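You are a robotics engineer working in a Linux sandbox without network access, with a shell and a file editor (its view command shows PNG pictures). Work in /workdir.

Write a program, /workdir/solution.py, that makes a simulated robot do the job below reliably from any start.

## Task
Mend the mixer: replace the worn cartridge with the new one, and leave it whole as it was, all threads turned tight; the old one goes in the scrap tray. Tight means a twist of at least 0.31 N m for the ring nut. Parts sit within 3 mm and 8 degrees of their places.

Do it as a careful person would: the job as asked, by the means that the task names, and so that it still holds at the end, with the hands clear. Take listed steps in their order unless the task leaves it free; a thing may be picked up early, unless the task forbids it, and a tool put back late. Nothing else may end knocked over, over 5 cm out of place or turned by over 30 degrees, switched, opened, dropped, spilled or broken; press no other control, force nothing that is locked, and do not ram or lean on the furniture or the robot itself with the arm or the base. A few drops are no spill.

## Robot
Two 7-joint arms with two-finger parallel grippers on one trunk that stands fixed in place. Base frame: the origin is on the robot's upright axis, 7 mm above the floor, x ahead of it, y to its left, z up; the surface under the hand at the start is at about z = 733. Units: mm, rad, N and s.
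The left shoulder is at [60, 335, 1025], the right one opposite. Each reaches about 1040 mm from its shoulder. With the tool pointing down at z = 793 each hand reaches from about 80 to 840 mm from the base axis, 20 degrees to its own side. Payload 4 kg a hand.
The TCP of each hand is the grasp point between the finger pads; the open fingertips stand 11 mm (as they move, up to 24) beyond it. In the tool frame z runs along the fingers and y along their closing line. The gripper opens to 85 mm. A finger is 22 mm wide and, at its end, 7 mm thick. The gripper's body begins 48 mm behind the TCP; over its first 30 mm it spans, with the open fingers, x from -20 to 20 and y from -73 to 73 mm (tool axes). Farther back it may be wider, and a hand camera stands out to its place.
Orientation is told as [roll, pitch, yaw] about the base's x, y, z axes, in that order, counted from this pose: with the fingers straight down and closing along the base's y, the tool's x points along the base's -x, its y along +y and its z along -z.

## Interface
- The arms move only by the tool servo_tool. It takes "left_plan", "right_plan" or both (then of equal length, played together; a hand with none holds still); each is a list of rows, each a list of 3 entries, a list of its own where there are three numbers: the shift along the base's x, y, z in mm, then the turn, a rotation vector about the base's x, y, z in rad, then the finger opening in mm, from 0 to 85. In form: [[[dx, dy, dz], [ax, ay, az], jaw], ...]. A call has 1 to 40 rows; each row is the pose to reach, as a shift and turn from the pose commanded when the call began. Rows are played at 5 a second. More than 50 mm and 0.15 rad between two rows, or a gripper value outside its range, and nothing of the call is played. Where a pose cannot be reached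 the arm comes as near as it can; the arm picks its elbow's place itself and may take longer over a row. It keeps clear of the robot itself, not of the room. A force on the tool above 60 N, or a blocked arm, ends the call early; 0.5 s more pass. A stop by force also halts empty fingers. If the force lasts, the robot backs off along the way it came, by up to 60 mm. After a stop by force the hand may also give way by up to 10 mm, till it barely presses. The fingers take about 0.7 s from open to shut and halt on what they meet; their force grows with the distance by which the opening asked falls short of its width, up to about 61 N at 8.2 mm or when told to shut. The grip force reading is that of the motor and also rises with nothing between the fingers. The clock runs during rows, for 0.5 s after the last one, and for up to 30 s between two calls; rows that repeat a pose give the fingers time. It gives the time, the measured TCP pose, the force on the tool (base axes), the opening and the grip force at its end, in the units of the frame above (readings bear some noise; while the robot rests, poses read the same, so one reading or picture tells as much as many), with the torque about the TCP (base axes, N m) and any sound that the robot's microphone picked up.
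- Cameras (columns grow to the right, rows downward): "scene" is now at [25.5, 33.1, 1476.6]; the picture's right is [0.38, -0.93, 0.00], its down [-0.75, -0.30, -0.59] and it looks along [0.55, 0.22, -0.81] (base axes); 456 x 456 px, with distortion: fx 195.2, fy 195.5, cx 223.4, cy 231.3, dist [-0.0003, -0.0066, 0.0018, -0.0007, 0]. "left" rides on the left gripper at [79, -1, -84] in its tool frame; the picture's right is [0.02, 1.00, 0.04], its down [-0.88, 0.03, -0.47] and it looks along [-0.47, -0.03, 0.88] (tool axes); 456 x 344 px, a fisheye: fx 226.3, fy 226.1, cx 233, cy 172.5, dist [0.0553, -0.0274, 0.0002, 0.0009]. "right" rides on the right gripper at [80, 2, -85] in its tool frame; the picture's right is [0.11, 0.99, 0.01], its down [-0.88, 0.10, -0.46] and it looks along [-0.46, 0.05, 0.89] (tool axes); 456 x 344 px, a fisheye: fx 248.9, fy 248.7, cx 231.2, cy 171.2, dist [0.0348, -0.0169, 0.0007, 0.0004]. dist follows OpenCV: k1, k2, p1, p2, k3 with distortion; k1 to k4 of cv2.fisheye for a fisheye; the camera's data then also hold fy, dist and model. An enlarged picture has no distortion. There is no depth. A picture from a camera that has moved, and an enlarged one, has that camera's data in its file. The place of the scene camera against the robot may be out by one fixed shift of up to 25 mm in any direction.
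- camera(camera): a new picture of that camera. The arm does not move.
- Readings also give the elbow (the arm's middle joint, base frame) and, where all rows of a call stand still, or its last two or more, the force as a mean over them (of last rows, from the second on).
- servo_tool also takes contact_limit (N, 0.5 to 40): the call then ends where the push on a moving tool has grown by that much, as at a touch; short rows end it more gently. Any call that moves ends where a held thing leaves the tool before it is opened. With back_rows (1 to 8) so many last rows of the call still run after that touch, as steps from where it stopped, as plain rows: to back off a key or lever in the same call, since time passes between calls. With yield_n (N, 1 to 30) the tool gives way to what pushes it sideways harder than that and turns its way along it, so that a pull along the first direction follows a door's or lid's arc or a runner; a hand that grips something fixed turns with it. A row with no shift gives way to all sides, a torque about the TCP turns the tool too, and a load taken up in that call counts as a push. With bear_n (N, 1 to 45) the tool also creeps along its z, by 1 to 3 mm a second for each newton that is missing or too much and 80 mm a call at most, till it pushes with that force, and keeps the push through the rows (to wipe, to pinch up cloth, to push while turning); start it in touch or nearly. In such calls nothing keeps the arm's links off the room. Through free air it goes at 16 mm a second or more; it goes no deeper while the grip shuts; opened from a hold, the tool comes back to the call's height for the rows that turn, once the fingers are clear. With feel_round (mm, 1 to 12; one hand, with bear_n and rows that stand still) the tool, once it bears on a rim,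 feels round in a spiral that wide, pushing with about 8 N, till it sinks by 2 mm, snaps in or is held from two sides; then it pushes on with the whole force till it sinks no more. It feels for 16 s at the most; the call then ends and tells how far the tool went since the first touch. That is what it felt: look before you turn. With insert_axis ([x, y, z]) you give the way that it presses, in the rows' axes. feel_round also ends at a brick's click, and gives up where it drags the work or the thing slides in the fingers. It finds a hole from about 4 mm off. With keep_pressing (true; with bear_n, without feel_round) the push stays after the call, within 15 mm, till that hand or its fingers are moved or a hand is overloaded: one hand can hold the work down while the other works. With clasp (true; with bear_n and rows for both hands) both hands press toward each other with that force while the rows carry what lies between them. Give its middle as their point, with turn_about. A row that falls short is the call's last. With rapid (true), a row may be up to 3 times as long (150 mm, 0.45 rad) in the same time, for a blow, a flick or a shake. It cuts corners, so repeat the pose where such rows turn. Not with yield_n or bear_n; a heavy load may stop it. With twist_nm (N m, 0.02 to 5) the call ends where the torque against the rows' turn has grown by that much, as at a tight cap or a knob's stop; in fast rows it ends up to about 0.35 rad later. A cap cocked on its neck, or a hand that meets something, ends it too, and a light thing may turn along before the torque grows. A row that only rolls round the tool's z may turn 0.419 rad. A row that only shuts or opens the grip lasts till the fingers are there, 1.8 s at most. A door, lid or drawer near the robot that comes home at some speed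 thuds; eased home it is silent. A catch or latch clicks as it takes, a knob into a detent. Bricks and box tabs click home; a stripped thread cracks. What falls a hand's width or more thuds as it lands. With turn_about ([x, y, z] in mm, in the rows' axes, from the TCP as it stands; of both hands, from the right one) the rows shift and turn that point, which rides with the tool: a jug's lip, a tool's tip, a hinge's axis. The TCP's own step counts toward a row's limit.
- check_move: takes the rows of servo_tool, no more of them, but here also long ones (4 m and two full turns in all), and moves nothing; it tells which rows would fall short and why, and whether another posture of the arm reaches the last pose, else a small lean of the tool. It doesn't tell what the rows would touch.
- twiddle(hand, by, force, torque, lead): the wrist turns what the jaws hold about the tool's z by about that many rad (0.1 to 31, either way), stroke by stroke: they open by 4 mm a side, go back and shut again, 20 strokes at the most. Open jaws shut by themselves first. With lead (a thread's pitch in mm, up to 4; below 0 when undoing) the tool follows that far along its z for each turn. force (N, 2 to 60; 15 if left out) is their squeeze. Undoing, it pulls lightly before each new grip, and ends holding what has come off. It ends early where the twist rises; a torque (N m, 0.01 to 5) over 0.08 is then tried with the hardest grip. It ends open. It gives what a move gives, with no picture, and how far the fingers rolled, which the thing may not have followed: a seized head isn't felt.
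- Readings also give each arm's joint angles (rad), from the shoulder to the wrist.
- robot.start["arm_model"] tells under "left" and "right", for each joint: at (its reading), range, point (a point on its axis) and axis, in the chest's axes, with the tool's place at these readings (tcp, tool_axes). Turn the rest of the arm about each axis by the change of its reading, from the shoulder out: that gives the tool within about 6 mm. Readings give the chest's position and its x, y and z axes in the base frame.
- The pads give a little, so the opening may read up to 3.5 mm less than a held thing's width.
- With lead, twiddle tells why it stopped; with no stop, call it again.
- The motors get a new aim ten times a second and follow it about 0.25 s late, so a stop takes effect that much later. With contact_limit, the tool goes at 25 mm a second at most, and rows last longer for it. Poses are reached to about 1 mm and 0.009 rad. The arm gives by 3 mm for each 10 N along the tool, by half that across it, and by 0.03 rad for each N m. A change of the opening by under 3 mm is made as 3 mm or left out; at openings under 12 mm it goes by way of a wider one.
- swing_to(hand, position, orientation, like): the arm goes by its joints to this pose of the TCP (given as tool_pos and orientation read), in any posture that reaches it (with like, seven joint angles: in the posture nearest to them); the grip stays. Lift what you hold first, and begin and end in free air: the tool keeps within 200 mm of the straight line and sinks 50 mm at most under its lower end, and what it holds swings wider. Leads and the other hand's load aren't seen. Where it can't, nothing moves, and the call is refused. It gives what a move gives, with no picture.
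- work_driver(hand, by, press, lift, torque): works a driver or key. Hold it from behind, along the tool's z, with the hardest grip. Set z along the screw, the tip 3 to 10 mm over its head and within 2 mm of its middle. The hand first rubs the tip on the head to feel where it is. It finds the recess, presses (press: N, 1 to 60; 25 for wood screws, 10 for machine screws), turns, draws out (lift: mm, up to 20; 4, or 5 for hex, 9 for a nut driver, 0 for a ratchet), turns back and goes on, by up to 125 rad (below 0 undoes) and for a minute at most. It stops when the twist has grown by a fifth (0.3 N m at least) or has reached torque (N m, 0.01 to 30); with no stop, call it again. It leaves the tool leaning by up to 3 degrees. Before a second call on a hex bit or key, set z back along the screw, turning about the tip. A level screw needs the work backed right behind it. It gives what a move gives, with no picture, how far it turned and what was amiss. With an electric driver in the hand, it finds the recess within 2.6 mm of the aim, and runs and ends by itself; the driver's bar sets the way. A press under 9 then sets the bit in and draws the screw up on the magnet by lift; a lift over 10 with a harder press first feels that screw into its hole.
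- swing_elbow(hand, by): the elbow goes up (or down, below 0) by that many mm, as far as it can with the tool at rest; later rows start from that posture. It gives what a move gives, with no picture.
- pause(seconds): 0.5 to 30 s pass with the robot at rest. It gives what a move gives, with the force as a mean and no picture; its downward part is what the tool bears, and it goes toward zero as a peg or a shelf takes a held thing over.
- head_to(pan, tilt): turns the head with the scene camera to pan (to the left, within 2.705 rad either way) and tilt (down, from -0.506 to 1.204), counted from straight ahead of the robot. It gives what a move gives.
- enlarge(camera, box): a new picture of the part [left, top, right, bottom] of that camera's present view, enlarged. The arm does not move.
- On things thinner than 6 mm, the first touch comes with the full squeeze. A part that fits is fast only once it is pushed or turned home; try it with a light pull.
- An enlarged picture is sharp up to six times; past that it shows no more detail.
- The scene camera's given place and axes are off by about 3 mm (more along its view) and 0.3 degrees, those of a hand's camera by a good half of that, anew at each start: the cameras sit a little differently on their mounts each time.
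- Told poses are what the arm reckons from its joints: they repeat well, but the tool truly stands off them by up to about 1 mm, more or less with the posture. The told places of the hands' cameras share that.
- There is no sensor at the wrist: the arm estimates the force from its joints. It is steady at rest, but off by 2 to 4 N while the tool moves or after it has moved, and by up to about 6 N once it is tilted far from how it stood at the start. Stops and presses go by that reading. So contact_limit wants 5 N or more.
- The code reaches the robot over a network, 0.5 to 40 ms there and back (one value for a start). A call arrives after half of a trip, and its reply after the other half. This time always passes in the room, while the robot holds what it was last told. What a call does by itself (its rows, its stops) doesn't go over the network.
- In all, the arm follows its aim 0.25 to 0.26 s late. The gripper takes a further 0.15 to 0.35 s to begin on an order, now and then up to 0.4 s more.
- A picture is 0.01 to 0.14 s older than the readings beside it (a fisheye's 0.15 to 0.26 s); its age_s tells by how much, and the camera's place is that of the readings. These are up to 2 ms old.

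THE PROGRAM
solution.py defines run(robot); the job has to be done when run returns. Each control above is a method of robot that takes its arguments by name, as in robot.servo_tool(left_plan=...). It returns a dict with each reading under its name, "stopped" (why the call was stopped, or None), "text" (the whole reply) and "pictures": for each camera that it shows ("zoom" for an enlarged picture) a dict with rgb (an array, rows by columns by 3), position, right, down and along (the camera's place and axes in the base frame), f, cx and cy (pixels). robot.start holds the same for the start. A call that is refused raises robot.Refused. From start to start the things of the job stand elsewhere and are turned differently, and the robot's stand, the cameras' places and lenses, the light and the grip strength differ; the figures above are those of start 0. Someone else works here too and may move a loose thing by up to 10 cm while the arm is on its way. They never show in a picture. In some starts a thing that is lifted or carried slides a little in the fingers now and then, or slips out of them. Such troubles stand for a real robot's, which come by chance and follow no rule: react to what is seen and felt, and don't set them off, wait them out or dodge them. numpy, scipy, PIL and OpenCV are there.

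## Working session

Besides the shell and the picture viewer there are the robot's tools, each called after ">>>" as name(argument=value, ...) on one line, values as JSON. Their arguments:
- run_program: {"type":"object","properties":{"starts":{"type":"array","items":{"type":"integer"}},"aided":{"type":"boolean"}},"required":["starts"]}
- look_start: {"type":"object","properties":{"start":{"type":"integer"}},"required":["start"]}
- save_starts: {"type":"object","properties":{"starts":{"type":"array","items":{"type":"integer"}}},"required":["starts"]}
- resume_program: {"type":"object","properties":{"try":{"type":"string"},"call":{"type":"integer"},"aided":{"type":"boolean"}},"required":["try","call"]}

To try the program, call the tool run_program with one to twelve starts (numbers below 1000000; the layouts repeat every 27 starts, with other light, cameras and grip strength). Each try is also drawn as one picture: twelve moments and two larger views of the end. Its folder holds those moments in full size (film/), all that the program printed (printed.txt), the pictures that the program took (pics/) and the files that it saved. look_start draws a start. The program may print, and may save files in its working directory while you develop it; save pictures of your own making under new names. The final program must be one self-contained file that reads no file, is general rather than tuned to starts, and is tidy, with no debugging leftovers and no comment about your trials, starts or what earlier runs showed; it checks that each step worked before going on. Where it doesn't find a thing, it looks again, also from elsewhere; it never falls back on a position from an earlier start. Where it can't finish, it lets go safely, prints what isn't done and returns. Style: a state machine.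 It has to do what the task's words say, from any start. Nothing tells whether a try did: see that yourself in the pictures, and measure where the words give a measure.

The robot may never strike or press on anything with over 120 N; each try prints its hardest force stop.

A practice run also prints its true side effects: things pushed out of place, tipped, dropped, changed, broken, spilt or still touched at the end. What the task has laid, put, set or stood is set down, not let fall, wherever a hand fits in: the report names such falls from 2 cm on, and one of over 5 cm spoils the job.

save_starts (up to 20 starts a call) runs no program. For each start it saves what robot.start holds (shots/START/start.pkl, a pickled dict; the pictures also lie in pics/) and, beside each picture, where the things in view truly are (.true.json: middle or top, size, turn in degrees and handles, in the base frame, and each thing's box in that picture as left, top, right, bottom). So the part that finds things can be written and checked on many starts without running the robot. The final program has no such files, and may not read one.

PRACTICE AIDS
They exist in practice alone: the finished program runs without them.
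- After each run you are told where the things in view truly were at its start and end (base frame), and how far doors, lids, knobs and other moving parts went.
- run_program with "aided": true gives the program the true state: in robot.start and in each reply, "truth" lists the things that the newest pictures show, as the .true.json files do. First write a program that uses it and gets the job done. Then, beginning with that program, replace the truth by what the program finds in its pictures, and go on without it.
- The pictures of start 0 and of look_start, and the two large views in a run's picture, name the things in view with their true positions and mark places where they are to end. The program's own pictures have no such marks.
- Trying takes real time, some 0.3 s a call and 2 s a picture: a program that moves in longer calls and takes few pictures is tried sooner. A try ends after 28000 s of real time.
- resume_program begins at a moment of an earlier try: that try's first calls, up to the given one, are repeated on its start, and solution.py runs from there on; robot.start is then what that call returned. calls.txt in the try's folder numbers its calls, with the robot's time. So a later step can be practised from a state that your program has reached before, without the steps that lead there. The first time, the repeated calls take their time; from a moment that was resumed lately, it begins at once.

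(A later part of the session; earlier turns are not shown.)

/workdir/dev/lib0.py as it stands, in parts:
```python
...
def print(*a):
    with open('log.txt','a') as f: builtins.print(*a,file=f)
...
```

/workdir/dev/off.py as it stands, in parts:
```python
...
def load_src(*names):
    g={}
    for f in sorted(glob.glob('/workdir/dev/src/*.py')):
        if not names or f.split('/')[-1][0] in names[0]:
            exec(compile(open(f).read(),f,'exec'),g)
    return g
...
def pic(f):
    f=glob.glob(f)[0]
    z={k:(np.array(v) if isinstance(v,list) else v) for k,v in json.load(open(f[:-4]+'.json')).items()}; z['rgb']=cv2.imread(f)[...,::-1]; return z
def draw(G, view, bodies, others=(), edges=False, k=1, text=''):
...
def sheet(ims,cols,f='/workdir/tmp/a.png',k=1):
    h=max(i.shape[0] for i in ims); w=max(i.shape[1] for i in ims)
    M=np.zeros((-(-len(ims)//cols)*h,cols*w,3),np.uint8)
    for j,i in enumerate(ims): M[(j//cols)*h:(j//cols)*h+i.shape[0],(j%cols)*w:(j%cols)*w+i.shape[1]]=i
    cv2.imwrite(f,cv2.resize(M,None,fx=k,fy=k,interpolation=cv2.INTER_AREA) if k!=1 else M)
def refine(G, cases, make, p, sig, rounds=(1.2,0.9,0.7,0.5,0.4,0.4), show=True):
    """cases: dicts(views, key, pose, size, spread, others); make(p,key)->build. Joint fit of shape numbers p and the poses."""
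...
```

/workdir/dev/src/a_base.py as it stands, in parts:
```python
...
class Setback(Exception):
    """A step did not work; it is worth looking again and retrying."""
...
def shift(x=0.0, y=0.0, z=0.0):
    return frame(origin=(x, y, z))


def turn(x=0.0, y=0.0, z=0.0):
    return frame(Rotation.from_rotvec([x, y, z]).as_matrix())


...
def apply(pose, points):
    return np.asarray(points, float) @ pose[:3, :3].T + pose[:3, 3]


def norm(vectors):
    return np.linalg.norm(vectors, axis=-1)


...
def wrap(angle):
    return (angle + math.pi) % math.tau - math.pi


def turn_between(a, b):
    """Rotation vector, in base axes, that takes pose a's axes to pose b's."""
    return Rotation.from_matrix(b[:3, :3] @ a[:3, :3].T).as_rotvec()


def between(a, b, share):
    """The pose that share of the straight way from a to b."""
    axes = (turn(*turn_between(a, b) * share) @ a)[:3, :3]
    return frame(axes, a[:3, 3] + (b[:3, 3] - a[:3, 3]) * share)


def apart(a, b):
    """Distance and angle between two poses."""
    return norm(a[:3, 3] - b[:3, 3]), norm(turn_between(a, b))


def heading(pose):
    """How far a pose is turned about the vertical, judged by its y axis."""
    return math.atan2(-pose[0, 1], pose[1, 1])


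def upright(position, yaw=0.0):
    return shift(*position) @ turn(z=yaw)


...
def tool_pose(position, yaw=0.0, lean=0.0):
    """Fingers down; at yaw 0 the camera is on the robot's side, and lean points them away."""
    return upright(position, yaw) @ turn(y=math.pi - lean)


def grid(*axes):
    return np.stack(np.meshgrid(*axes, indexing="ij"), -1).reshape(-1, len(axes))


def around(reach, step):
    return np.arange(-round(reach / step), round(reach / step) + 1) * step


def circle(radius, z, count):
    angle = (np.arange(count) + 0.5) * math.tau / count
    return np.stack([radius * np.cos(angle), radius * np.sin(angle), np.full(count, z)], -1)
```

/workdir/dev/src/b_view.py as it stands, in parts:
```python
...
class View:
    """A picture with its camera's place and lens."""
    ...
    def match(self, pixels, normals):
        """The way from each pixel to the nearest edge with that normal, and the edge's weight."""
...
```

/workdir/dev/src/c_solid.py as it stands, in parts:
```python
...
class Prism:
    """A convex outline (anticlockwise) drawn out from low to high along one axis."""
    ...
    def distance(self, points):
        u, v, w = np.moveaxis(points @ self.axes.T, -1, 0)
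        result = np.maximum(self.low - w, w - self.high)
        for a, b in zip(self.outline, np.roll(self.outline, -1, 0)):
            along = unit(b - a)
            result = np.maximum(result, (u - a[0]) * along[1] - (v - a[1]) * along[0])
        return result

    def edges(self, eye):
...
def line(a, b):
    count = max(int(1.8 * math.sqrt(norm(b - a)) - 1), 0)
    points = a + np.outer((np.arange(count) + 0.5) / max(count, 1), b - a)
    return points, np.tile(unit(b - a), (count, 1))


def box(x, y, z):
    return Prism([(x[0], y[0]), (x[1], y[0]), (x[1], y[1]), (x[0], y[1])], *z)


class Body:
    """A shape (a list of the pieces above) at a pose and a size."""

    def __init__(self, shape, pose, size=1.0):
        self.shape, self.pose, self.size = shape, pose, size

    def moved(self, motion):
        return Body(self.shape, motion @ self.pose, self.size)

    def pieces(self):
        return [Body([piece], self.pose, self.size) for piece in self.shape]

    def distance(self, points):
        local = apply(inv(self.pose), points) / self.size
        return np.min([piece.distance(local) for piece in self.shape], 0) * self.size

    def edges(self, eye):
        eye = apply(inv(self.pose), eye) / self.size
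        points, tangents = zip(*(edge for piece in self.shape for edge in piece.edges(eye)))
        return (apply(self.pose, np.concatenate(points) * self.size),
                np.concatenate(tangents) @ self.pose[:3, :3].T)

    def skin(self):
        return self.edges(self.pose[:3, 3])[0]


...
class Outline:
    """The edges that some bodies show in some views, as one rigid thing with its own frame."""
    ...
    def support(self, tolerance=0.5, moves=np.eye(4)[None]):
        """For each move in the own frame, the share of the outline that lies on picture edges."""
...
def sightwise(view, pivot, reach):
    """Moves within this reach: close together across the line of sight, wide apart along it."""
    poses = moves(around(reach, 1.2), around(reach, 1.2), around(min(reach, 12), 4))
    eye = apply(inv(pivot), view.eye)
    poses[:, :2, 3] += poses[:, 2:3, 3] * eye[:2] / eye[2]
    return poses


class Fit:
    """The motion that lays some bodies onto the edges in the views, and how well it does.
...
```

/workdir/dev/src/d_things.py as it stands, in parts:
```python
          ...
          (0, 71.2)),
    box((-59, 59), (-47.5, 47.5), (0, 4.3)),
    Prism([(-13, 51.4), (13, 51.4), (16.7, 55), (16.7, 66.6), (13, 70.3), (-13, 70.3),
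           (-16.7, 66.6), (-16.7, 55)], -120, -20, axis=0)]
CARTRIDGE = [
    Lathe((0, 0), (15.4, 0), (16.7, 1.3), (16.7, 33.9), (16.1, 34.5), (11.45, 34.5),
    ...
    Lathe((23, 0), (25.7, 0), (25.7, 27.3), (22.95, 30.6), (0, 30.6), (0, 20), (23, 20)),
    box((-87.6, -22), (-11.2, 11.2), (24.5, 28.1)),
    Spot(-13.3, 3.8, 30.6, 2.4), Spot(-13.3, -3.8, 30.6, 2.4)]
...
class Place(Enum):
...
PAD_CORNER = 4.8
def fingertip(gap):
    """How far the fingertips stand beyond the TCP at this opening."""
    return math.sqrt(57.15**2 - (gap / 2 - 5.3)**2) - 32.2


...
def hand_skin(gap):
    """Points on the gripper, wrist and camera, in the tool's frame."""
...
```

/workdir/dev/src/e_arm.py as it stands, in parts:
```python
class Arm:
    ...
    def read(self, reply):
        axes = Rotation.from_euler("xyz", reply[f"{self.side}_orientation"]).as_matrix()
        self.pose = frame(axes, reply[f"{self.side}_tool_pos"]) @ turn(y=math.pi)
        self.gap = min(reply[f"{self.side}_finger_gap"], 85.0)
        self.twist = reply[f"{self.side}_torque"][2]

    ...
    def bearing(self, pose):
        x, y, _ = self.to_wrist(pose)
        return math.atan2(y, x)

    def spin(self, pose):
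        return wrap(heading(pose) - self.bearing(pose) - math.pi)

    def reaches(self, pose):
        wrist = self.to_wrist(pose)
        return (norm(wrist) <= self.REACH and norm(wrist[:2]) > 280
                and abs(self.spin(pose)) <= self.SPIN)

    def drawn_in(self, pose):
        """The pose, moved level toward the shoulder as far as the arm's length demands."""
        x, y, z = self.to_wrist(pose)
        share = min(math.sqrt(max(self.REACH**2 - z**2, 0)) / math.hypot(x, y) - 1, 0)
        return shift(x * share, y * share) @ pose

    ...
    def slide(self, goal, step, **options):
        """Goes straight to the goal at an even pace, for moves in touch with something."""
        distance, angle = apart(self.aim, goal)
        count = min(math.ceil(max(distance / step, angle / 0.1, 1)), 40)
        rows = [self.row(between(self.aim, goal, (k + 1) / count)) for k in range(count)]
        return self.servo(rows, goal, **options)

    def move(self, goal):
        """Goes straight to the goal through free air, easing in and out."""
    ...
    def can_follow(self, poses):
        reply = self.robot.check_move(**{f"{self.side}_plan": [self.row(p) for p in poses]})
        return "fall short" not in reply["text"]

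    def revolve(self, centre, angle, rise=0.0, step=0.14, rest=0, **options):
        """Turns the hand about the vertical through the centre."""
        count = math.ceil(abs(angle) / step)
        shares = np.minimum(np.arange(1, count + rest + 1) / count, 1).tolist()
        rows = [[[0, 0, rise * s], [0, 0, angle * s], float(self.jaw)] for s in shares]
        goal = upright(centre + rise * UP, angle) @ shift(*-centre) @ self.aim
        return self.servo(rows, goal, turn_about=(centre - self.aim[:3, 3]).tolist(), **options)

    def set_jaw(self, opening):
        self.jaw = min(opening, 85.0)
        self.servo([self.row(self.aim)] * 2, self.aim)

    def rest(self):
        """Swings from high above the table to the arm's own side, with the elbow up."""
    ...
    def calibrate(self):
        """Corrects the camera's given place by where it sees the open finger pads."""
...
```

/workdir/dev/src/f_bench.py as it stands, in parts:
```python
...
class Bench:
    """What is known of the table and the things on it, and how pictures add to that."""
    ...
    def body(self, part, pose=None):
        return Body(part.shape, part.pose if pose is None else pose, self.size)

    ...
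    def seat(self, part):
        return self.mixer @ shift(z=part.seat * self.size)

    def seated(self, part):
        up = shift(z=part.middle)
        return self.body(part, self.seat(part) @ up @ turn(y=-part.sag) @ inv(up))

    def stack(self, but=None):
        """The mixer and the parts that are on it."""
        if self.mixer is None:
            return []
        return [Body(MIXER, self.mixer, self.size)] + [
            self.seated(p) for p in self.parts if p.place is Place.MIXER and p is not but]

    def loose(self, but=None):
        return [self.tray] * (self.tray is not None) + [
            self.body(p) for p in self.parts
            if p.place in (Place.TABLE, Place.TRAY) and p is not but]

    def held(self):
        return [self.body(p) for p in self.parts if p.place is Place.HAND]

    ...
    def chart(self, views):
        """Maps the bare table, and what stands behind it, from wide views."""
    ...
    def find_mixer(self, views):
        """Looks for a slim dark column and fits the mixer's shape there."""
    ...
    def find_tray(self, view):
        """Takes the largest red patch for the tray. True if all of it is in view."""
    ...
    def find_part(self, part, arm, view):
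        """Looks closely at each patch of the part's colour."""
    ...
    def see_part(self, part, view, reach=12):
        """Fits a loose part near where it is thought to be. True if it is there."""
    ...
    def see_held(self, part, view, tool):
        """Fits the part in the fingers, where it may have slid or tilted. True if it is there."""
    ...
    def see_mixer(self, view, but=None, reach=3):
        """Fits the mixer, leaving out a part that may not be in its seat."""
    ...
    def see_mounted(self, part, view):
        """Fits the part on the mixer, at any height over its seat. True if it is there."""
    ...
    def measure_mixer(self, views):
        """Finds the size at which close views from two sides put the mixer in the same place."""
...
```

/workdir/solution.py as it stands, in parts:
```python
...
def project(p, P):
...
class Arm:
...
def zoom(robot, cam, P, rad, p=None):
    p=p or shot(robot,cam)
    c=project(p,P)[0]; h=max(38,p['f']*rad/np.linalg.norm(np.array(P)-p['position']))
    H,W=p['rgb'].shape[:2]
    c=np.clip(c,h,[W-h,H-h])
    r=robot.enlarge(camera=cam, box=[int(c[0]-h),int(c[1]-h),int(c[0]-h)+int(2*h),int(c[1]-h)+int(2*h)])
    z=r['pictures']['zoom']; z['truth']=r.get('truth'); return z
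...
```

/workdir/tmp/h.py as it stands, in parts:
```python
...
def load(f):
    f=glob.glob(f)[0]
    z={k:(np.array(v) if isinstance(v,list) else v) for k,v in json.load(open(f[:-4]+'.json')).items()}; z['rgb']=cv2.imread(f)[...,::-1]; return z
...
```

```bash
cd /workdir && python - <<'E'
s=open('dev/src/c_solid.py').read()
s=s.replace('''        for a, b in zip(self.outline, np.roll(self.outline, -1, 0)):
            for w in (self.low, self.high):
                yield line(np.append(a, w) @ self.axes, np.append(b, w) @ self.axes)
            if self.sharp:
''','''        following = np.roll(self.outline, -1, 0)
        (du, dv), (u, v) = (following - self.outline).T, (self.axes[:2] @ eye - self.outline).T
        facing = u * dv > v * du
        for a, b, grazed in zip(self.outline, following, facing != np.roll(facing, 1)):
            for w in (self.low, self.high):
                yield line(np.append(a, w) @ self.axes, np.append(b, w) @ self.axes)
            if self.sharp or grazed:
''')
s=s.replace('''class Body:''','''def bar(x, y, z, radius):
    """A box whose edges along x are rounded."""
    rim = circle(radius, 0, 12)[:, :2]
    centres = np.where(rim > 0, np.array([y[1], z[1]]) - radius, np.array([y[0], z[0]]) + radius)
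    return Prism(centres + rim, *x, axis=0, sharp=False)


class Body:''')
open('dev/src/c_solid.py','w').write(s)
E
cat > tmp/r3.py <<'E'
import sys; sys.path.insert(0,'dev')
from off import *
G=load_src('abcdef'); globals().update(G)
G['step_pose']=lambda s:shift(*s[:3])@turn(*s[3:6])
C=pickle.load(open('tmp/corr.pkl','rb'))
p=dict(px=59.,py=47.5,pz=4.3,pz0=0.,sx=-120.,sy=17.,sz0=51.4,sz1=70.3,sr=4.,hx=-87.6,hy=11.3,hz0=22.5,hz1=28.,hr=2.)
def make(p,key):
    globals().update(p)
    def build(pose,size):
        b=Bench.__new__(Bench); b.__dict__.update(B0.__dict__); b.mixer=pose; b.size=size
        S=b.stack(); S[0].shape=[MIXER[0],box((-px,px),(-py,py),(pz0,pz)),bar((sx,-20),(-sy,sy),(sz0,sz1),sr)]
        S[1].shape=[LEVER[0],bar((hx,-22),(-hy,hy),(hz0,hz1),hr),*LEVER[2:]]
        return S[:1]+S[key:]
    return build
B0=Bench(); cases=[]
def add(v,M,size,key,name):
    sp=[2,2,3,.004,.004,.03]; piv=M@shift(z=110)
    fit=Fit([v],make(p,key)(M,size),piv,sp,sightwise(v,piv,5),2)
    cases.append(dict(views=[v],key=key,pose=fit.motion@M,size=size,spread=sp,name=name,M=M))
for f in sorted(glob.glob('runs/014*/data.pkl')):
    if 'start6' in f or 'start8' in f: continue
    D=pickle.load(open(f,'rb')); T=D['truth']; c=T['dome cover']['centre']; n='left' if c[1]>0 else 'right'
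    z=T['new cartridge']['foot_top_z'][0]; size=(T['dome cover']['foot_top_z'][0]-z)/95.6
    for k in ('hover_wide','hover2_wide','hover2_zoom'): add(View(D[k],C[f[9:16]+n]),upright((c[0],c[1],z),math.radians(T['mixer lever']['yaw'])),size,1,f[9:16]+k)
M=shift(626.2,111.7,740.4)@turn(z=math.radians(-92.4))
for f,cam,key in [('004/004','left',1),('004/012','left',1),('004/008','right',1),('005/031','right',2),('006/053','left',2),('006/084','left',3),('007/109','left',4),('009/151','left',5)]:
    add(View(pic(f'runs/{f[:3]}*/pics/{f[4:]}_zoom.png'),C['start9/'+cam]),M,1,key,f)
refine(G,cases,make,p,{},rounds=(1.5,1.2,0.9,0.7,0.5,0.4))
for c in cases: print(c['name'],round(math.degrees(heading(c['pose'])-heading(c['M'])),1),c['gone'][3:5]*1e3,Outline(c['views'],make(p,c['key'])(c['pose'],c['size']),c['pose']).support())
sheet([draw(G,c['views'][0],make(p,c['key'])(c['pose'],c['size']),text=c['name']) for c in [cases[i] for i in (3,4,5,22,23,25)]],3)
E
python tmp/r3.py
```

```text
{'px': (58.97, 0.04), 'py': (47.33, 0.04), 'pz': (2.8, 0.16), 'pz0': (1.37, 0.35), 'sx': (-119.62, 0.13), 'sy': (17.12, 0.05), 'sz0': (49.7, 0.28), 'sz1': (71.1, 0.2), 'sr': (6.32, 0.31), 'hx': (-86.62, 0.1), 'hy': (11.27, 0.04), 'hz0': (23.36, 0.1), 'hz1': (29.19, 0.08), 'hr': (1.7, 0.16)}
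start0/hover_wide -0.7 [-0.07  0.57] [0.66]
start0/hover2_wide 0.2 [-1.69  0.04] [0.67]
start0/hover2_zoom 0.8 [-2.5  -0.43] [0.67]
start1/hover_wide 0.0 [0.27 0.19] [0.73]
start1/hover2_wide 0.1 [-0.52 -0.26] [0.76]
start1/hover2_zoom -0.1 [-0.73 -0.2 ] [0.75]
start12hover_wide 0.4 [-0.92  0.02] [0.7]
start12hover2_wide 0.7 [-2.35 -1.22] [0.66]
start12hover2_zoom 0.9 [-2.82 -1.23] [0.6]
start3/hover_wide 0.2 [-0.59  0.44] [0.62]
start3/hover2_wide 0.4 [-2.81 -0.41] [0.67]
start3/hover2_zoom 0.6 [-2.01 -0.71] [0.62]
start5/hover_wide -0.5 [-0.04  0.12] [0.71]
start5/hover2_wide 0.1 [-1.62 -0.34] [0.72]
start5/hover2_zoom -0.0 [-2.43 -0.66] [0.68]
start7/hover_wide 0.3 [-0.74 -0.59] [0.7]
start7/hover2_wide 0.1 [-1.91 -0.91] [0.67]
start7/hover2_zoom -0.0 [-2.4  -1.35] [0.7]
start9/hover_wide -0.4 [-0.41  0.18] [0.72]
start9/hover2_wide -0.5 [-1.66 -1.23] [0.71]
start9/hover2_zoom -0.6 [-2.14 -1.11] [0.71]
004/004 -0.0 [1.33 0.94] [0.71]
004/012 0.0 [ 2.16 -2.35] [0.74]
004/008 -1.0 [-2.07 -5.89] [0.62]
005/031 0.1 [-0.95  0.72] [0.62]
006/053 -0.2 [-1.97  1.36] [0.82]
006/084 -0.2 [-0.91  2.87] [0.79]
007/109 -0.1 [-1.13  2.19] [0.84]
009/151 -0.1 [-0.67  0.99] [0.75]
```

View /workdir/tmp/a.png

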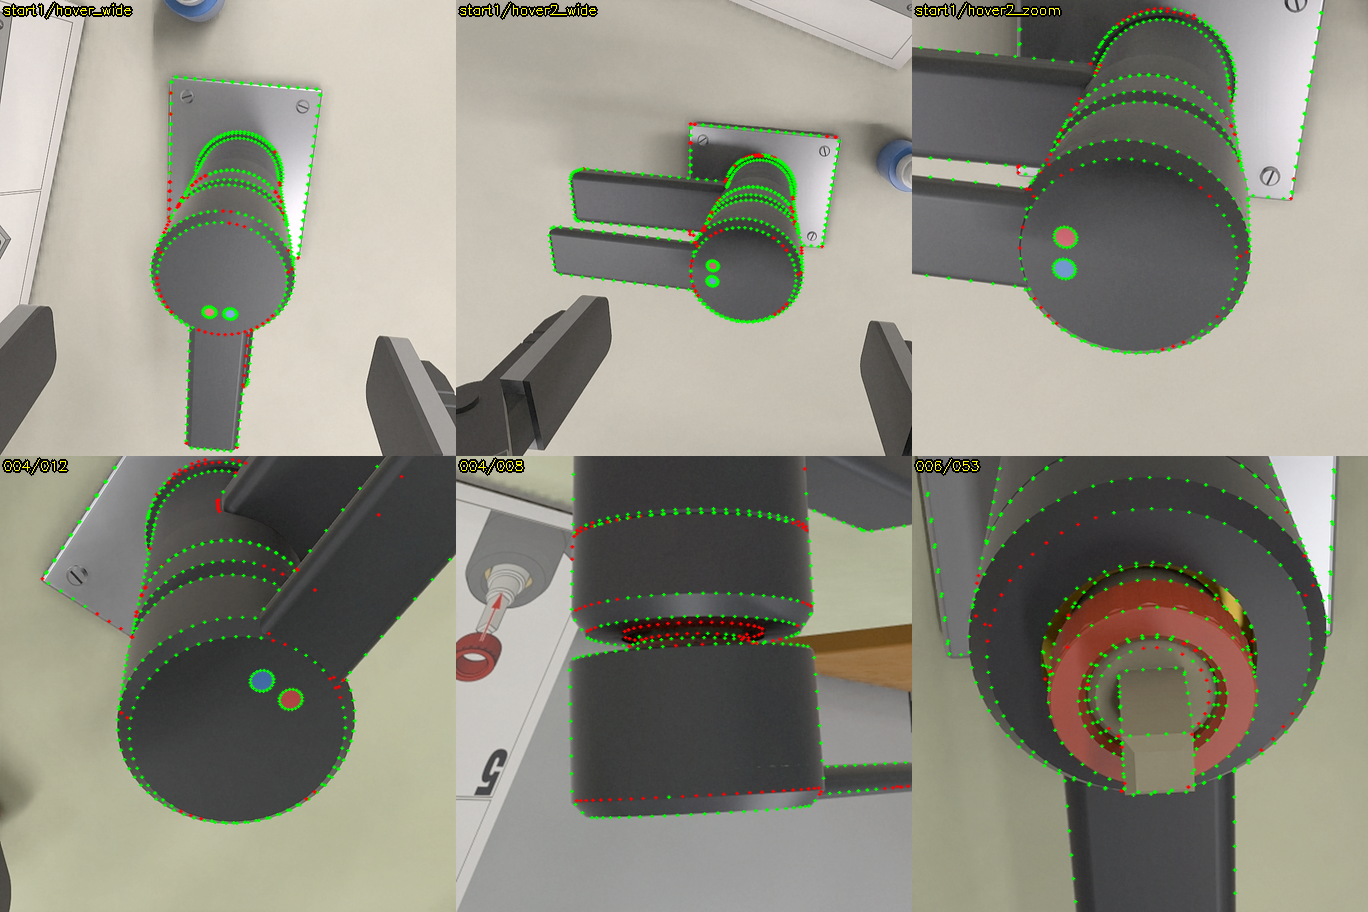

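```bash
cd /workdir && python - <<'E'
s=open('dev/src/d_things.py').read()
a=s.index("    box((-59, 59)"); b=s.index("CARTRIDGE = [")
s=s[:a]+'''    box((-59, 59), (-47.4, 47.4), (0, 3.2)),
    bar((-119.7, -20), (-17.1, 17.1), (50, 71), 6)]
'''+s[b:]
s=s.replace("box((-87.6, -22), (-11.2, 11.2), (24.5, 28.1)),","bar((-86.7, -22), (-11.3, 11.3), (23.4, 29.1), 1.7),")
open('dev/src/d_things.py','w').write(s)
E
cat > dev/src/g_plan.py <<'E'
# ---------------------------------------------------------------- choosing grips, places and ways

def cheapest(options, surcharge):
    """Of (cost, *choice) options the one whose cost plus surcharge(*choice) is least.

    Returns that sum and the choice, or infinity and None.
    """
    best = math.inf, None
    for cost, *choice in sorted(options, key=first):
        if cost >= best[0]:
            break
        best = min(best, (cost + surcharge(*choice), choice), key=first)
    return best


class Planner:
    """Picks tool poses that an arm reaches and that keep the hand clear of other things.

    A grip is the pose of the tool in the frame of the part that it holds.
    """

    PLAY = 16                       # by which the open fingers are wider than a part
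    RELAY = 6.0                     # cost of putting a part down on the way and taking it anew
    TURNS = around(math.pi, math.pi / 12)[1:]

    def __init__(self, bench, arms):
        self.bench, self.arms = bench, arms

    @property
    def worker(self):
        """The arm that works at the mixer."""
        return min(self.arms, key=lambda arm: norm(arm.shoulder - self.bench.mixer[:3, 3]))

    def opening(self, part):
        return round(part.width * self.bench.size + self.PLAY)

    def strain(self, arm, tool, part):
        """How awkward it is to come down on the part with this tool pose."""
        if not (arm.reaches(tool) and arm.reaches(shift(z=part.lift) @ tool)):
            return math.inf
        bench, skin = self.bench, hand_skin(self.opening(part))
        if apply(tool, skin[skin[:, 2] < -18])[:, 2].min() < bench.level + 6:
            return math.inf
        at_mixer = norm(tool[:2, 3] - bench.mixer[:2, 3]) < 20
        points = np.concatenate([apply(tool, skin) + rise * UP for rise in (0, 30, 60)])
        room = bench.room(points, bench.loose(but=part) + bench.stack() * (not at_mixer)).min()
        if room < 3:
            return math.inf
        return 15 / min(room, 25) - 0.6 + 2 * max(abs(arm.spin(tool)) - 2.15, 0)

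    def grips(self, part, pose):
        """(cost, grip) of the ways to hold the part there; cheapest is upright, facing the key."""
        point = apply(pose, part.hold * self.bench.size * UP)
        depth = fingertip(part.width * self.bench.size) - PAD_CORNER
        for twist, lean in grid(self.TURNS, around(0.6, 0.15)):
            if part is not self.bench.lever or abs(math.sin(twist)) < 0.55:
                lifted = point + (11 - PAD_CORNER) * abs(math.sin(lean)) * UP
                tool = tool_pose(lifted, heading(pose) + math.pi + twist, lean) @ shift(z=-depth)
                yield 0.4 * abs(twist) + 8 * abs(lean), inv(pose) @ tool

    def goals(self, part, place):
        """(cost, pose) of the ways in which the part may end up in that place."""
        if place is Place.TRAY:
            middle = upright(apply(self.bench.tray.pose, 4 * UP), heading(part.pose))
            return [(0.05 * abs(angle), middle @ turn(z=angle)) for angle in self.TURNS]
        return [(2 * abs(angle), self.bench.seat(part) @ turn(z=angle))
                for angle in ([0] if part.keyed else self.TURNS)]

    def delivery(self, arm, grip, part, place):
        """Cost and [pose of the part] of putting it in that place with this arm and grip."""
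        key_hidden = part.keyed and abs(wrap(heading(grip) - math.pi)) > 0.9
        if place is Place.MIXER and (arm is not self.worker or key_hidden):
            return math.inf, None
        return cheapest(self.goals(part, place), lambda pose: self.strain(arm, pose @ grip, part))

    def handling(self, part, place):
        """The best arm and grip for the part in that place."""
        pose = min(self.goals(part, place), key=first)[1]
        options = [(cost + (arm is not self.worker), arm, grip) for cost, grip
                   in self.grips(part, pose) for arm in self.arms
                   if arm is self.worker or place is not Place.MIXER]
        _, choice = cheapest(options, lambda arm, grip: self.strain(arm, pose @ grip, part))
        if choice is None:
            raise Setback(f"no hand reaches the place of the {part.name} {place.value}")
        return choice

    def pick(self, part, place):
        """The best arm and grip for taking the part from the table toward that place."""
        def surcharge(arm, grip):
            strain = self.strain(arm, part.pose @ grip, part)
            if strain == math.inf:
                return strain
            return strain + min(self.delivery(arm, grip, part, place)[0], self.RELAY)

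        _, choice = cheapest([(cost + arm.resting, arm, grip) for cost, grip
                              in self.grips(part, part.pose) for arm in self.arms], surcharge)
        if choice is None:
            raise Setback(f"no hand gets at the {part.name}")
        return choice

    def parking(self, arm, grip, part, place):
        """A free pose on the table from which the held part can later go on to that place."""
        def surcharge(spot, angle):
            pose = upright(spot, heading(part.pose) + angle)
            if not (arm.reaches(pose @ grip) and next_arm.reaches(pose @ next_grip)):
                return math.inf
            points = apply(pose, skin)
            if bench.at(bench.bare, points).min() < 20 or bench.room(points, others).min() < 35:
                return math.inf
            return 3 * (self.strain(arm, pose @ grip, part)
                        + self.strain(next_arm, pose @ next_grip, part))

        bench = self.bench
        next_arm, next_grip = self.handling(part, place)
        others, skin = bench.stack() + bench.loose(), bench.body(part, np.eye(4)).skin()
        spots = bench.cells[::4, ::4].reshape(-1, 3) + bench.level * UP
        spots = spots[(bench.at(bench.bare, spots) > 45) & (bench.room(spots, others) > 60)]
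        costs = norm(spots[:, :2] - part.pose[:2, 3]) / 150
        for user in (arm, next_arm):
            costs += np.maximum(np.abs(norm(spots[:, :2] - user.shoulder[:2]) - 510) - 100, 0) / 40
        costs += np.maximum(130 - bench.at(bench.back, spots), 0) / 50
        _, choice = cheapest([(cost + 0.5 * abs(angle), spot, angle) for cost, spot
                              in zip(costs, spots) for angle in self.TURNS[1::2]], surcharge)
        if choice is None:
            raise Setback(f"there is no free place for the {part.name}")
        return upright(choice[0], heading(part.pose) + choice[1])

    def stroke(self, arm, part, direction, limit):
        """How far the hand can turn that way about the mixer's axis."""
        centre, angle = self.bench.mixer[:3, 3], 0.0
        while abs(angle) < limit:
            tool = upright(centre, angle + 0.2 * direction) @ shift(*-centre) @ arm.aim
            if self.strain(arm, tool, part) > 1.5 or arm.spin(tool) * direction > 1.9:
                break
            angle += 0.2 * direction
        return angle

    def route(self, arm, goal):
        """The lowest way to the goal on which the hand and its load pass over everything."""
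        load = [apply(inv(arm.pose), body.skin()[::3]) for body in self.bench.held()]
        skin = np.concatenate([hand_skin(round(max(arm.gap, arm.jaw))), *load])
        others = self.bench.stack() + self.bench.loose()
        for height in max(arm.aim[2, 3], goal[2, 3]) + np.arange(0, 400, 12):
            corners = arm.route(goal, height)
            poses = [between(a, b, share) for a, b in zip(corners, corners[1:-1])
                     for share in np.linspace(0, 1, 2 + int(np.dot(apart(a, b), [0.06, 6])))]
            points = np.concatenate([apply(pose, skin) for pose in poses])
            if self.bench.room(points, others).min() > 18:
                return corners
        raise Setback("there is no clear way")


E
cat > dev/src/h_job.py <<'E'
# ---------------------------------------------------------------- the job

class State(Enum):
    PREPARE = auto()
    SURVEY = auto()
    MEASURE = auto()
    CHOOSE = auto()
    TAKE_OFF = auto()
    UNSCREW = auto()
    PICK_UP = auto()
    LIFT = auto()
    PARK = auto()
    SCRAP = auto()
    FIT = auto()
    SCREW = auto()
    LET_GO = auto()
    RECOVER = auto()
    FIND = auto()
    GIVE_UP = auto()
    WITHDRAW = auto()
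    END = auto()


class Repair:
    """The state machine. Each state is the method of its name and returns the next state."""

    SETBACKS = 8                    # borne in one errand
    TIGHT = 0.55                    # twist aimed at for the ring nut; 0.31 is asked

    def __init__(self, robot):
        self.robot = robot
        self.arms = [Arm(robot, side) for side in ("left", "right")]
        self.bench = bench = Bench()
        self.planner = Planner(bench, self.arms)
        covers = [bench.lever, bench.ring, bench.dome, bench.nut]
        self.errands = [*((part, Place.TABLE) for part in covers), (bench.worn, Place.TRAY),
                        *((part, Place.MIXER) for part in [bench.new, *reversed(covers)])]
        self.arm = self.arms[0]
        self.grip = None
        self.surveyed = False
        self.setbacks = 0

    def run(self):
        state = State.PREPARE
        while state is not State.END:
            try:
                state = getattr(self, state.name.lower())()
            except (Setback, self.robot.Refused) as trouble:
                print(f"Setback in {state.name}: {trouble}")
                state = self.after_setback(state)
        for part, place in self.errands:
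            print(f"Not done: putting the {part.name} {place.value} (now {part.place.value}).")
        if not self.errands:
            print("The mixer is mended and the worn cartridge is in the scrap tray.")

    def after_setback(self, state):
        self.setbacks += 1
        if state in (State.GIVE_UP, State.WITHDRAW):
            return State.WITHDRAW if state is State.GIVE_UP else State.END
        if self.setbacks > self.SETBACKS:
            return State.GIVE_UP
        return State.RECOVER if self.surveyed else State.SURVEY

    @property
    def part(self):
        return self.errands[0][0]

    @property
    def home(self):
        """Where the present part is to be at the end."""
        return Place.TRAY if self.part is self.bench.worn else Place.MIXER

    def errand_done(self):
        part, place = self.errands.pop(0)
        print(f"The {part.name} is {place.value}.")
        self.setbacks = 0
        return State.CHOOSE

    # states

    def prepare(self):
        for arm in self.arms:
            if arm.gap < 84:
                arm.set_jaw(85)
            arm.calibrate()
        for arm in self.arms:
            arm.move(tool_pose((470, arm.pose[1, 3], 1100), heading(arm.pose), 0.4))
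        return State.SURVEY

    def survey(self):
        bench, views, tray_seen = self.bench, [], False
        for _, view in self.lookouts():
            views.append(view)
            if len(views) > 1 and bench.find_mixer(views):
                break
        else:
            raise Setback("the mixer is not found")
        for arm, view in self.lookouts():
            views.append(view)
            tray_seen = tray_seen or bench.find_tray(view)
            if bench.new.place is Place.UNKNOWN:
                bench.find_part(bench.new, arm, view)
            if tray_seen and bench.new.place is Place.TABLE:
                bench.chart(views)
                return State.MEASURE
        raise Setback(f"the {'new cartridge' if tray_seen else 'scrap tray'} is not found")

    def measure(self):
        bench, views = self.bench, []
        arm, grip = self.planner.handling(bench.lever, Place.MIXER)
        self.travel(arm, arm.drawn_in(shift(z=55) @ bench.seat(bench.lever) @ grip))
        views.append(arm.zoom(apply(bench.mixer, 100 * UP), 90))
        angle = max((self.planner.stroke(arm, bench.lever, way, 2.7) for way in (1, -1)), key=abs)
        start = arm.aim
        arm.move(bench.mixer @ turn(z=angle) @ inv(bench.mixer) @ start)
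        views.insert(0, arm.zoom(apply(bench.mixer, 100 * UP), 90))
        arm.move(start)
        bench.measure_mixer(views)
        self.surveyed = True
        return State.CHOOSE

    def choose(self):
        if not self.errands:
            return State.WITHDRAW
        if self.part.place is Place.MIXER:
            return State.TAKE_OFF
        if self.part.place is Place.UNKNOWN:
            return State.FIND
        if self.part.place is self.errands[0][1]:
            return self.errand_done()
        if self.part.place is Place.TABLE:
            return State.PICK_UP
        if self.errands[0][1] is Place.TABLE or self.destination() is None:
            return State.PARK
        return State.SCRAP if self.home is Place.TRAY else State.FIT

    def take_off(self):
        bench, part = self.bench, self.part
        arm, grip = self.planner.handling(part, Place.MIXER)
        self.travel(arm, shift(z=part.lift) @ bench.seat(part) @ grip, self.planner.opening(part))
        if not bench.see_mounted(part, self.mixer_view()):
            raise Setback(f"the {part.name} is not seen on the mixer")
        self.grasp(upright(part.pose[:3, 3], heading(part.pose)) @ grip)
        return State.UNSCREW if part is bench.nut else State.LIFT

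    def unscrew(self):
        """Turns the nut back under a light pull until it follows that pull."""
        arm, height, turned = self.arm, self.arm.aim[2, 3], 0.0
        while turned < 8 * math.tau:
            angle = self.planner.stroke(arm, self.part, 1, 2.7)
            before = arm.pose[2, 3]
            if angle and arm.revolve(self.bench.mixer[:3, 3], angle, rise=4.5):
                raise Setback("the ring nut does not turn")
            if arm.pose[2, 3] - before > 2.5:
                arm.slide(shift(z=8) @ arm.aim, 3, contact_limit=Arm.TOUCH)
                if arm.pose[2, 3] - before > 9:
                    return State.LIFT
            turned += angle
            self.regrip(-1, height + min(turned / math.tau, 3.5))
        raise Setback("the ring nut does not come off")

    def pick_up(self):
        """Hovers and looks until the part is seen right under the hand, then takes it."""
        bench, part, seen = self.bench, self.part, False
        for _ in range(6):
            arm, grip = self.planner.pick(part, self.home)
            hover = shift(z=part.lift) @ part.pose @ grip
            distance, angle = apart(arm.aim, hover)
            if seen and distance < 8 and angle < 0.35:
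                self.grasp(part.pose @ grip)
                return State.LIFT
            self.travel(arm, hover, self.planner.opening(part))
            seen = bench.see_part(part, self.part_view())
            if not seen:
                raise Setback(f"the {part.name} is not where it was")
        raise Setback(f"the {part.name} is not seen the same way twice")

    def lift(self):
        arm, part = self.arm, self.part
        self.grip, part.place = inv(part.pose) @ arm.pose if self.grip is None else self.grip, Place.HAND
        stopped = arm.slide(shift(z=part.lift) @ arm.aim, 6)
        self.feel_load()
        if stopped:
            raise Setback(stopped)
        self.see_load(self.part_view())
        return State.CHOOSE

    def park(self):
        self.set_down(self.planner.parking(self.arm, self.grip, self.part, self.home))
        return State.CHOOSE

    def scrap(self):
        bench, arm = self.bench, self.arm
        for _ in range(4):
            goal = self.destination()
            if goal is None:
                return State.PARK
            tool = goal @ self.grip
            self.travel(arm, arm.drawn_in(shift(*(110 * UP - 45 * tool[:3, 0])) @ tool))
            if bench.find_tray(arm.view()) and apart(goal, bench.tray.pose)[0] < 30:
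                break
        else:
            raise Setback("the scrap tray is not where it was")
        self.set_down(self.destination())
        return State.CHOOSE

    def fit(self):
        bench, arm, part = self.bench, self.arm, self.part
        for _ in range(4):
            hover = shift(z=part.lift) @ self.destination() @ self.grip
            self.travel(arm, hover)
            view = self.mixer_view()
            self.see_load(view)
            bench.see_mixer(view)
            if self.destination() is None:
                return State.PARK
            goal = self.destination() @ self.grip
            if apart(shift(z=part.lift) @ goal, hover)[0] < 3:
                break
        arm.move(shift(z=part.lift - 5) @ goal)
        short = self.press(goal, Arm.TOUCH)
        if short > part.snug:
            arm.slide(arm.aim, 1, bear_n=10, feel_round=3)
            arm.aim = arm.pose
            goal[:2, 3] = arm.pose[:2, 3]
            short = self.press(goal, Arm.TOUCH)
        if short > part.snug:
            raise Setback(f"the {part.name} catches {short:.0f} mm over its seat")
        if part is bench.nut:
            return State.SCREW
        for force in (15, 28, 40):
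            if self.press(goal, force) < 0.8:
                break
        return State.LET_GO

    def screw(self):
        """Runs the nut down under a light push, then tightens it in small steps."""
        arm, centre = self.arm, self.bench.mixer[:3, 3]
        home = (self.bench.seat(self.part) @ self.grip)[2, 3]
        height, turned = arm.pose[2, 3], 0.0
        self.part.place = Place.MIXER
        arm.slide(shift(z=-2) @ arm.aim, 2)
        while turned < 7 * math.tau:
            angle = self.planner.stroke(arm, self.part, -1, 2.7)
            if angle and arm.revolve(centre, angle, rise=-2, twist_nm=0.35):
                for _ in range(12):
                    arm.revolve(centre, -0.04, rest=2)
                    if arm.twist > self.TIGHT:
                        break
                if arm.twist > 0.4:
                    return State.LET_GO
            turned -= angle
            self.regrip(1, max(height - turned / math.tau, home))
        raise Setback("the ring nut does not come tight")

    def let_go(self):
        bench, part = self.bench, self.part
        self.release(Place.MIXER)
        if not bench.see_mounted(part, self.mixer_view()):
            raise Setback(f"the {part.name} is not seen on the mixer")
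        distance, angle = apart(part.pose, bench.seated(part).pose)
        if distance > 1.8 or angle > 0.1:
            raise Setback(f"the {part.name} is {distance:.1f} mm and {angle:.2f} rad off its seat")
        return self.errand_done()

    def recover(self):
        arm, part = self.arm, self.part
        if part.place is Place.HAND and self.holding():
            arm.slide(arm.drawn_in(shift(z=part.lift) @ arm.aim), 6)
            self.feel_load()
            return State.CHOOSE if self.setbacks % 3 else State.PARK
        self.release(Place.UNKNOWN)
        return State.FIND

    def find(self):
        bench, part = self.bench, self.part
        last = bench.mixer if part.pose is None else part.pose
        if norm(last[:2, 3] - bench.mixer[:2, 3]) < 50:
            arm, grip = self.planner.handling(part, Place.MIXER)
            self.travel(arm, shift(z=part.lift) @ bench.seat(part) @ grip)
            if bench.see_mounted(part, self.mixer_view()):
                part.place = Place.MIXER
                return State.CHOOSE
        for arm, view in self.lookouts(last[:2, 3]):
            if bench.find_part(part, arm, view):
                return State.CHOOSE
        raise Setback(f"the {part.name} is not found")

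    def give_up(self):
        if self.part.place is Place.HAND and self.holding():
            self.arm.slide(self.arm.drawn_in(shift(z=self.part.lift) @ self.arm.aim), 6)
            self.park()
        elif self.arm.jaw == 0:
            self.release(self.part.place)
        return State.WITHDRAW

    def withdraw(self):
        self.retire(self.arm)
        return State.END

    # what the states share

    def retire(self, arm):
        if not arm.resting:
            arm.move(arm.drawn_in(shift(z=30) @ arm.aim))
            arm.move(arm.drawn_in(shift(z=self.bench.level + 375 - arm.aim[2, 3]) @ arm.aim))
            arm.rest()

    def travel(self, arm, goal, opening=None):
        """Takes this arm to the goal, with the other one out of its way."""
        if not any(each.resting for each in self.arms):
            self.retire(arm)
        self.retire(next(other for other in self.arms if other is not arm))
        self.arm, arm.resting = arm, False
        arm.jaw = arm.jaw if opening is None else opening
        distance, angle = apart(arm.aim, goal)
        corners = [goal] if distance < 15 and angle < 0.3 else self.planner.route(arm, goal)
        if len(corners) > 1 and not arm.can_follow(corners):
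            raise Setback("the arm cannot follow the way")
        for corner in corners:
            if np.dot(apart(arm.aim, corner), [1, 100]) > 0.5:
                arm.move(corner)
                self.feel_load()

    def lookouts(self, near=None):
        """Wide views, and the arm of each: from where the hands are or near, then from all over."""
        spots = list(grid([500, 700], [0, 280, -280, 560, -560]))
        if near is None:
            yield from ((arm, arm.view()) for arm in reversed(self.arms))
        else:
            spots = [near, *sorted(spots, key=lambda spot: norm(spot - near))]
        for x, y in spots:
            arm = self.arm if y * self.arm.outward > -100 else self.arms[int(y < 0)]
            tool = tool_pose((x, y, self.bench.level + 340))
            self.travel(arm, arm.drawn_in(tool_pose(tool[:3, 3], arm.bearing(tool) + 1.5)), 85)
            yield arm, arm.view()

    def mixer_view(self):
        part = self.part
        height = max(part.seat + part.hold, 105) + 18 * (part.place is Place.HAND)
        return self.arm.zoom(apply(self.bench.mixer, height * self.bench.size * UP), 58)

    def part_view(self):
        radius = 80 if self.part is self.bench.lever else 50
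        return self.arm.zoom(self.bench.centre(self.part), radius)

    def destination(self):
        """The pose in which the held part can be brought home as it is gripped, or None."""
        _, choice = self.planner.delivery(self.arm, self.grip, self.part, self.home)
        return choice and choice[0]

    def holding(self):
        return self.arm.jaw == 0 and self.arm.gap > 0.3 * self.part.width

    def feel_load(self):
        """Keeps the pose of a held part up to date, and checks that it is still held."""
        if self.errands and self.part.place is Place.HAND:
            self.part.pose = self.arm.pose @ inv(self.grip)
            if not self.holding():
                raise Setback(f"the {self.part.name} slipped out of the fingers")

    def see_load(self, view):
        if not self.bench.see_held(self.part, view, self.arm.pose):
            raise Setback(f"the {self.part.name} is not seen in the fingers")
        self.grip = inv(self.part.pose) @ self.arm.pose

    def grasp(self, tool):
        arm, part = self.arm, self.part
        arm.move(shift(z=part.lift - 8) @ tool)
        if arm.slide(tool, 5, contact_limit=10) and apart(arm.pose, tool)[0] > 3:
            raise Setback(f"the fingers meet something over the {part.name}")
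        arm.set_jaw(0)
        if abs(arm.gap + 0.5 - part.width * self.bench.size) > 2.5:
            raise Setback(f"the fingers miss the {part.name}")
        self.grip = inv(part.pose) @ tool

    def regrip(self, direction, height):
        """Lets the nut go, turns the hand back that way and grips again at this height."""
        arm, width = self.arm, self.part.width * self.bench.size
        arm.slide(shift(z=height - arm.aim[2, 3]) @ arm.aim, 5)
        arm.set_jaw(width + 12)
        angle = self.planner.stroke(arm, self.part, direction, 2.7)
        arm.revolve(self.bench.mixer[:3, 3], angle, step=0.3, rapid=True)
        arm.set_jaw(0)
        if abs(arm.gap - width) > 3:
            raise Setback("the fingers miss the ring nut")

    def press(self, goal, force):
        """Pushes down toward the goal up to that force. Returns how far over it the hand stays."""
        self.arm.slide(shift(z=-2 - 0.7 * force) @ goal, 4, contact_limit=force)
        short = self.arm.pose[2, 3] - goal[2, 3]
        if self.arm.pose[2, 3] - self.arm.aim[2, 3] > 1:
            self.arm.slide(shift(z=short) @ goal, 5)
        self.feel_load()
        return short

    def release(self, place):
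        self.arm.set_jaw(max(self.planner.opening(self.part), self.arm.gap + 8 * self.holding()))
        self.part.place = place
        self.arm.move(self.arm.drawn_in(shift(z=self.part.lift) @ self.arm.aim))

    def set_down(self, pose):
        bench, arm, part = self.bench, self.arm, self.part
        self.travel(arm, shift(z=25) @ pose @ self.grip)
        self.see_load(self.part_view())
        goal = pose @ self.grip
        arm.move(shift(z=10) @ goal)
        if self.press(goal, Arm.TOUCH) > 7 and self.press(goal, Arm.TOUCH) > 7:
            raise Setback(f"something is in the way of the {part.name}")
        self.release(Place.TABLE)
        if not bench.see_part(part, self.part_view()):
            raise Setback(f"the {part.name} is not seen where it was set down")
        if part is bench.worn and apart(part.pose, bench.tray.pose)[0] < 35:
            part.place = Place.TRAY


def run(robot):
    Repair(robot).run()
E
sed -i 's/        self.grip, part.place = inv(part.pose) @ arm.pose if self.grip is None else self.grip, Place.HAND/        part.place = Place.HAND/' dev/src/h_job.py
cat > dev/debug.py <<'E'


# ======== development only ========
import builtins, pickle, time, traceback, sys
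np.set_printoptions(precision=2, suppress=True, linewidth=200)
def log(*a):
    with open('log.txt', 'a') as f: builtins.print(*a, file=f)
def print(*a):
    log('PRINT', *a)
    if not str(a[0]).startswith('The ') or 'mended' in str(a[0]): builtins.print(str(a[0])[:110])
SEEN = {}
class Spy:
    def __init__(s, robot): s._r = robot; s.start = robot.start; s.Refused = robot.Refused; s.n = 0; s.t = 0
    def __getattr__(s, name):
        def call(**kw):
            s.n += 1
            r = getattr(s._r, name)(**kw)
            side = kw.get('hand') or ('left' if 'left_plan' in kw else 'right')
            if name in ('servo_tool', 'swing_to', 'twiddle', 'pause'):
                s.t = r['time_s']
                plan = kw.get(side + '_plan')
                opts = {k: v for k, v in kw.items() if k in ('contact_limit', 'twist_nm', 'bear_n', 'feel_round')}
                extra = {k: str(v)[:90] for k, v in r.items() if not k.startswith(('left_', 'right_', 'chest', 'head', 'stopped')) and 'joints allow' not in k and k not in ('text', 'pictures', 'truth', 'time_s')}
                f = lambda v, n=1: ' '.join(f'{x:.{n}f}' for x in v)
                log(f' #{s.n} {name[:5]} {side[0]} t{s.t}', f'{len(plan)}x[{f(plan[-1][0])}|{f(plan[-1][1], 2)}|{plan[-1][2]:.0f}]' if plan else '', opts or '', '->', f(r[side + '_tool_pos']), '|', f(r[side + '_orientation'], 3), 'F', f(r[side + '_wrist_force']), 'Tz', r[side + '_torque'][2], 'gap', r[side + '_finger_gap'], 'q', f(r[side + '_joint angles']), ('STOP ' + r['stopped'][:60]) if r['stopped'] else '', extra or '')
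            elif name == 'check_move':
                if 'short' in r['text']: log(f' #{s.n} check', r['text'])
            else: log(f' #{s.n}', name)
            for x in r.get('truth') or []:
                if 'centre' in x:
                    key = (x['centre'], x['yaw'], x['tilt'], x['foot_top_z'])
                    if SEEN.get(x['name']) != key: SEEN[x['name']] = key; log('      T', x['name'], *key)
            return r
        return call
VIEWS = []
_view = View.__init__
def _vinit(s, picture, *a, **k):
    _view(s, picture, *a, **k); s.n = SPY.n
View.__init__ = _vinit
_fit = Fit.__init__
def _finit(s, views, bodies, pivot, spread, search=None, catch=1.5, others=()):
    t = time.process_time(); _fit(s, views, bodies, pivot, spread, search, catch, others)
    who = sys._getframe(1).f_code.co_name; d = inv(pivot) @ s.motion @ pivot
    log(f'    fit {who} sup {s.support:.2f} d', d[:3, 3], 'deg', np.degrees(turn_between(np.eye(4), d)), 'at', (s.motion @ bodies[0].pose)[:3, 3], f'yaw {math.degrees(heading(s.motion @ bodies[0].pose)):.1f} cpu {time.process_time() - t:.1f}')
    v = views[-1]
    if not hasattr(v, 'im'): v.im = (255 * (v.rgb[..., ::-1] / 255) ** 0.7).astype(np.uint8).copy()
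    for _, P, n, sc in Outline([v], [b.moved(s.motion) for b in bodies], np.eye(4), others).samples:
        uv = v.project(P); way, w = v.match(uv, n)
        for p, d in zip(uv, norm(way)):
            cv2.circle(v.im, tuple(np.rint(p * 8).astype(int).tolist()), 8, (0, 255, 0) if d < max(1.5, 0.35 * sc) else (0, 0, 255), -1, cv2.LINE_AA, 3)
    v.k = getattr(v, 'k', 0) + 1
    cv2.putText(v.im, f'{v.n} {who} {s.support:.2f}', (3, 14 + 14 * v.k), 0, 0.45, (255, 0, 255), 1)
    cv2.imwrite(f'fit_{v.n:03d}.jpg', v.im)
Fit.__init__ = _finit
def _wrap(name):
    f = getattr(Repair, name)
    def g(s):
        log(f'== {name} {s.part.name if s.errands else ""} call {SPY.n} t {SPY.t} cpu {time.process_time():.0f} size {s.bench.size:.4f} level {s.bench.level:.1f}')
        return f(s)
    setattr(Repair, name, g)
for _s in State:
    if _s is not State.END: _wrap(_s.name.lower())
def run(robot):
    global SPY
    SPY = Spy(robot); t = time.time()
    try: Repair(SPY).run()
    except Exception: log(traceback.format_exc()); builtins.print(traceback.format_exc()[-500:])
    log('real', time.time() - t, 'cpu', time.process_time())
E
cat > build.sh <<'E'
#!/bin/bash
cd /workdir; cat dev/src/*.py > solution.py; [ "$1" = final ] || cat dev/debug.py >> solution.py; python -m py_compile solution.py; wc -l solution.py
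E
chmod +x build.sh; ./build.sh
```

```text
1616 solution.py
```

>>> run_program(starts=[9], aided=true)

```text
start 9: the program ran to its end; ended at 494 s after 298 calls; force stops 0; side effects: none; picture: runs/016_start9/film.png
truly, at the start (base frame, mm): new cartridge middle [475.0, 128.0, 776.0], turned -49.0 degrees; mixer lever middle [627.0, 143.0, 874.0], turned -92.0 degrees; dome cover middle [626.0, 112.0, 846.0], turned -92.0 degrees; scrap tray top [529.0, -93.0, 744.0], turned -111.0 degrees; scrap tray middle [529.0, -93.0, 754.0], turned -111.0 degrees
truly, at the end (base frame, mm): stop ring middle [626.0, 111.0, 863.0], turned -92.0 degrees; mixer lever middle [628.0, 142.0, 874.0], turned -93.0 degrees; ring nut middle [626.0, 112.0, 844.0], turned 155.0 degrees; dome cover middle [626.0, 112.0, 846.0], turned -93.0 degrees; worn cartridge middle [530.0, -94.0, 780.0], turned -92.0 degrees; scrap tray top [529.0, -93.0, 744.0], turned -111.0 degrees
The mixer is mended and the worn cartridge is in the scrap tray.
```

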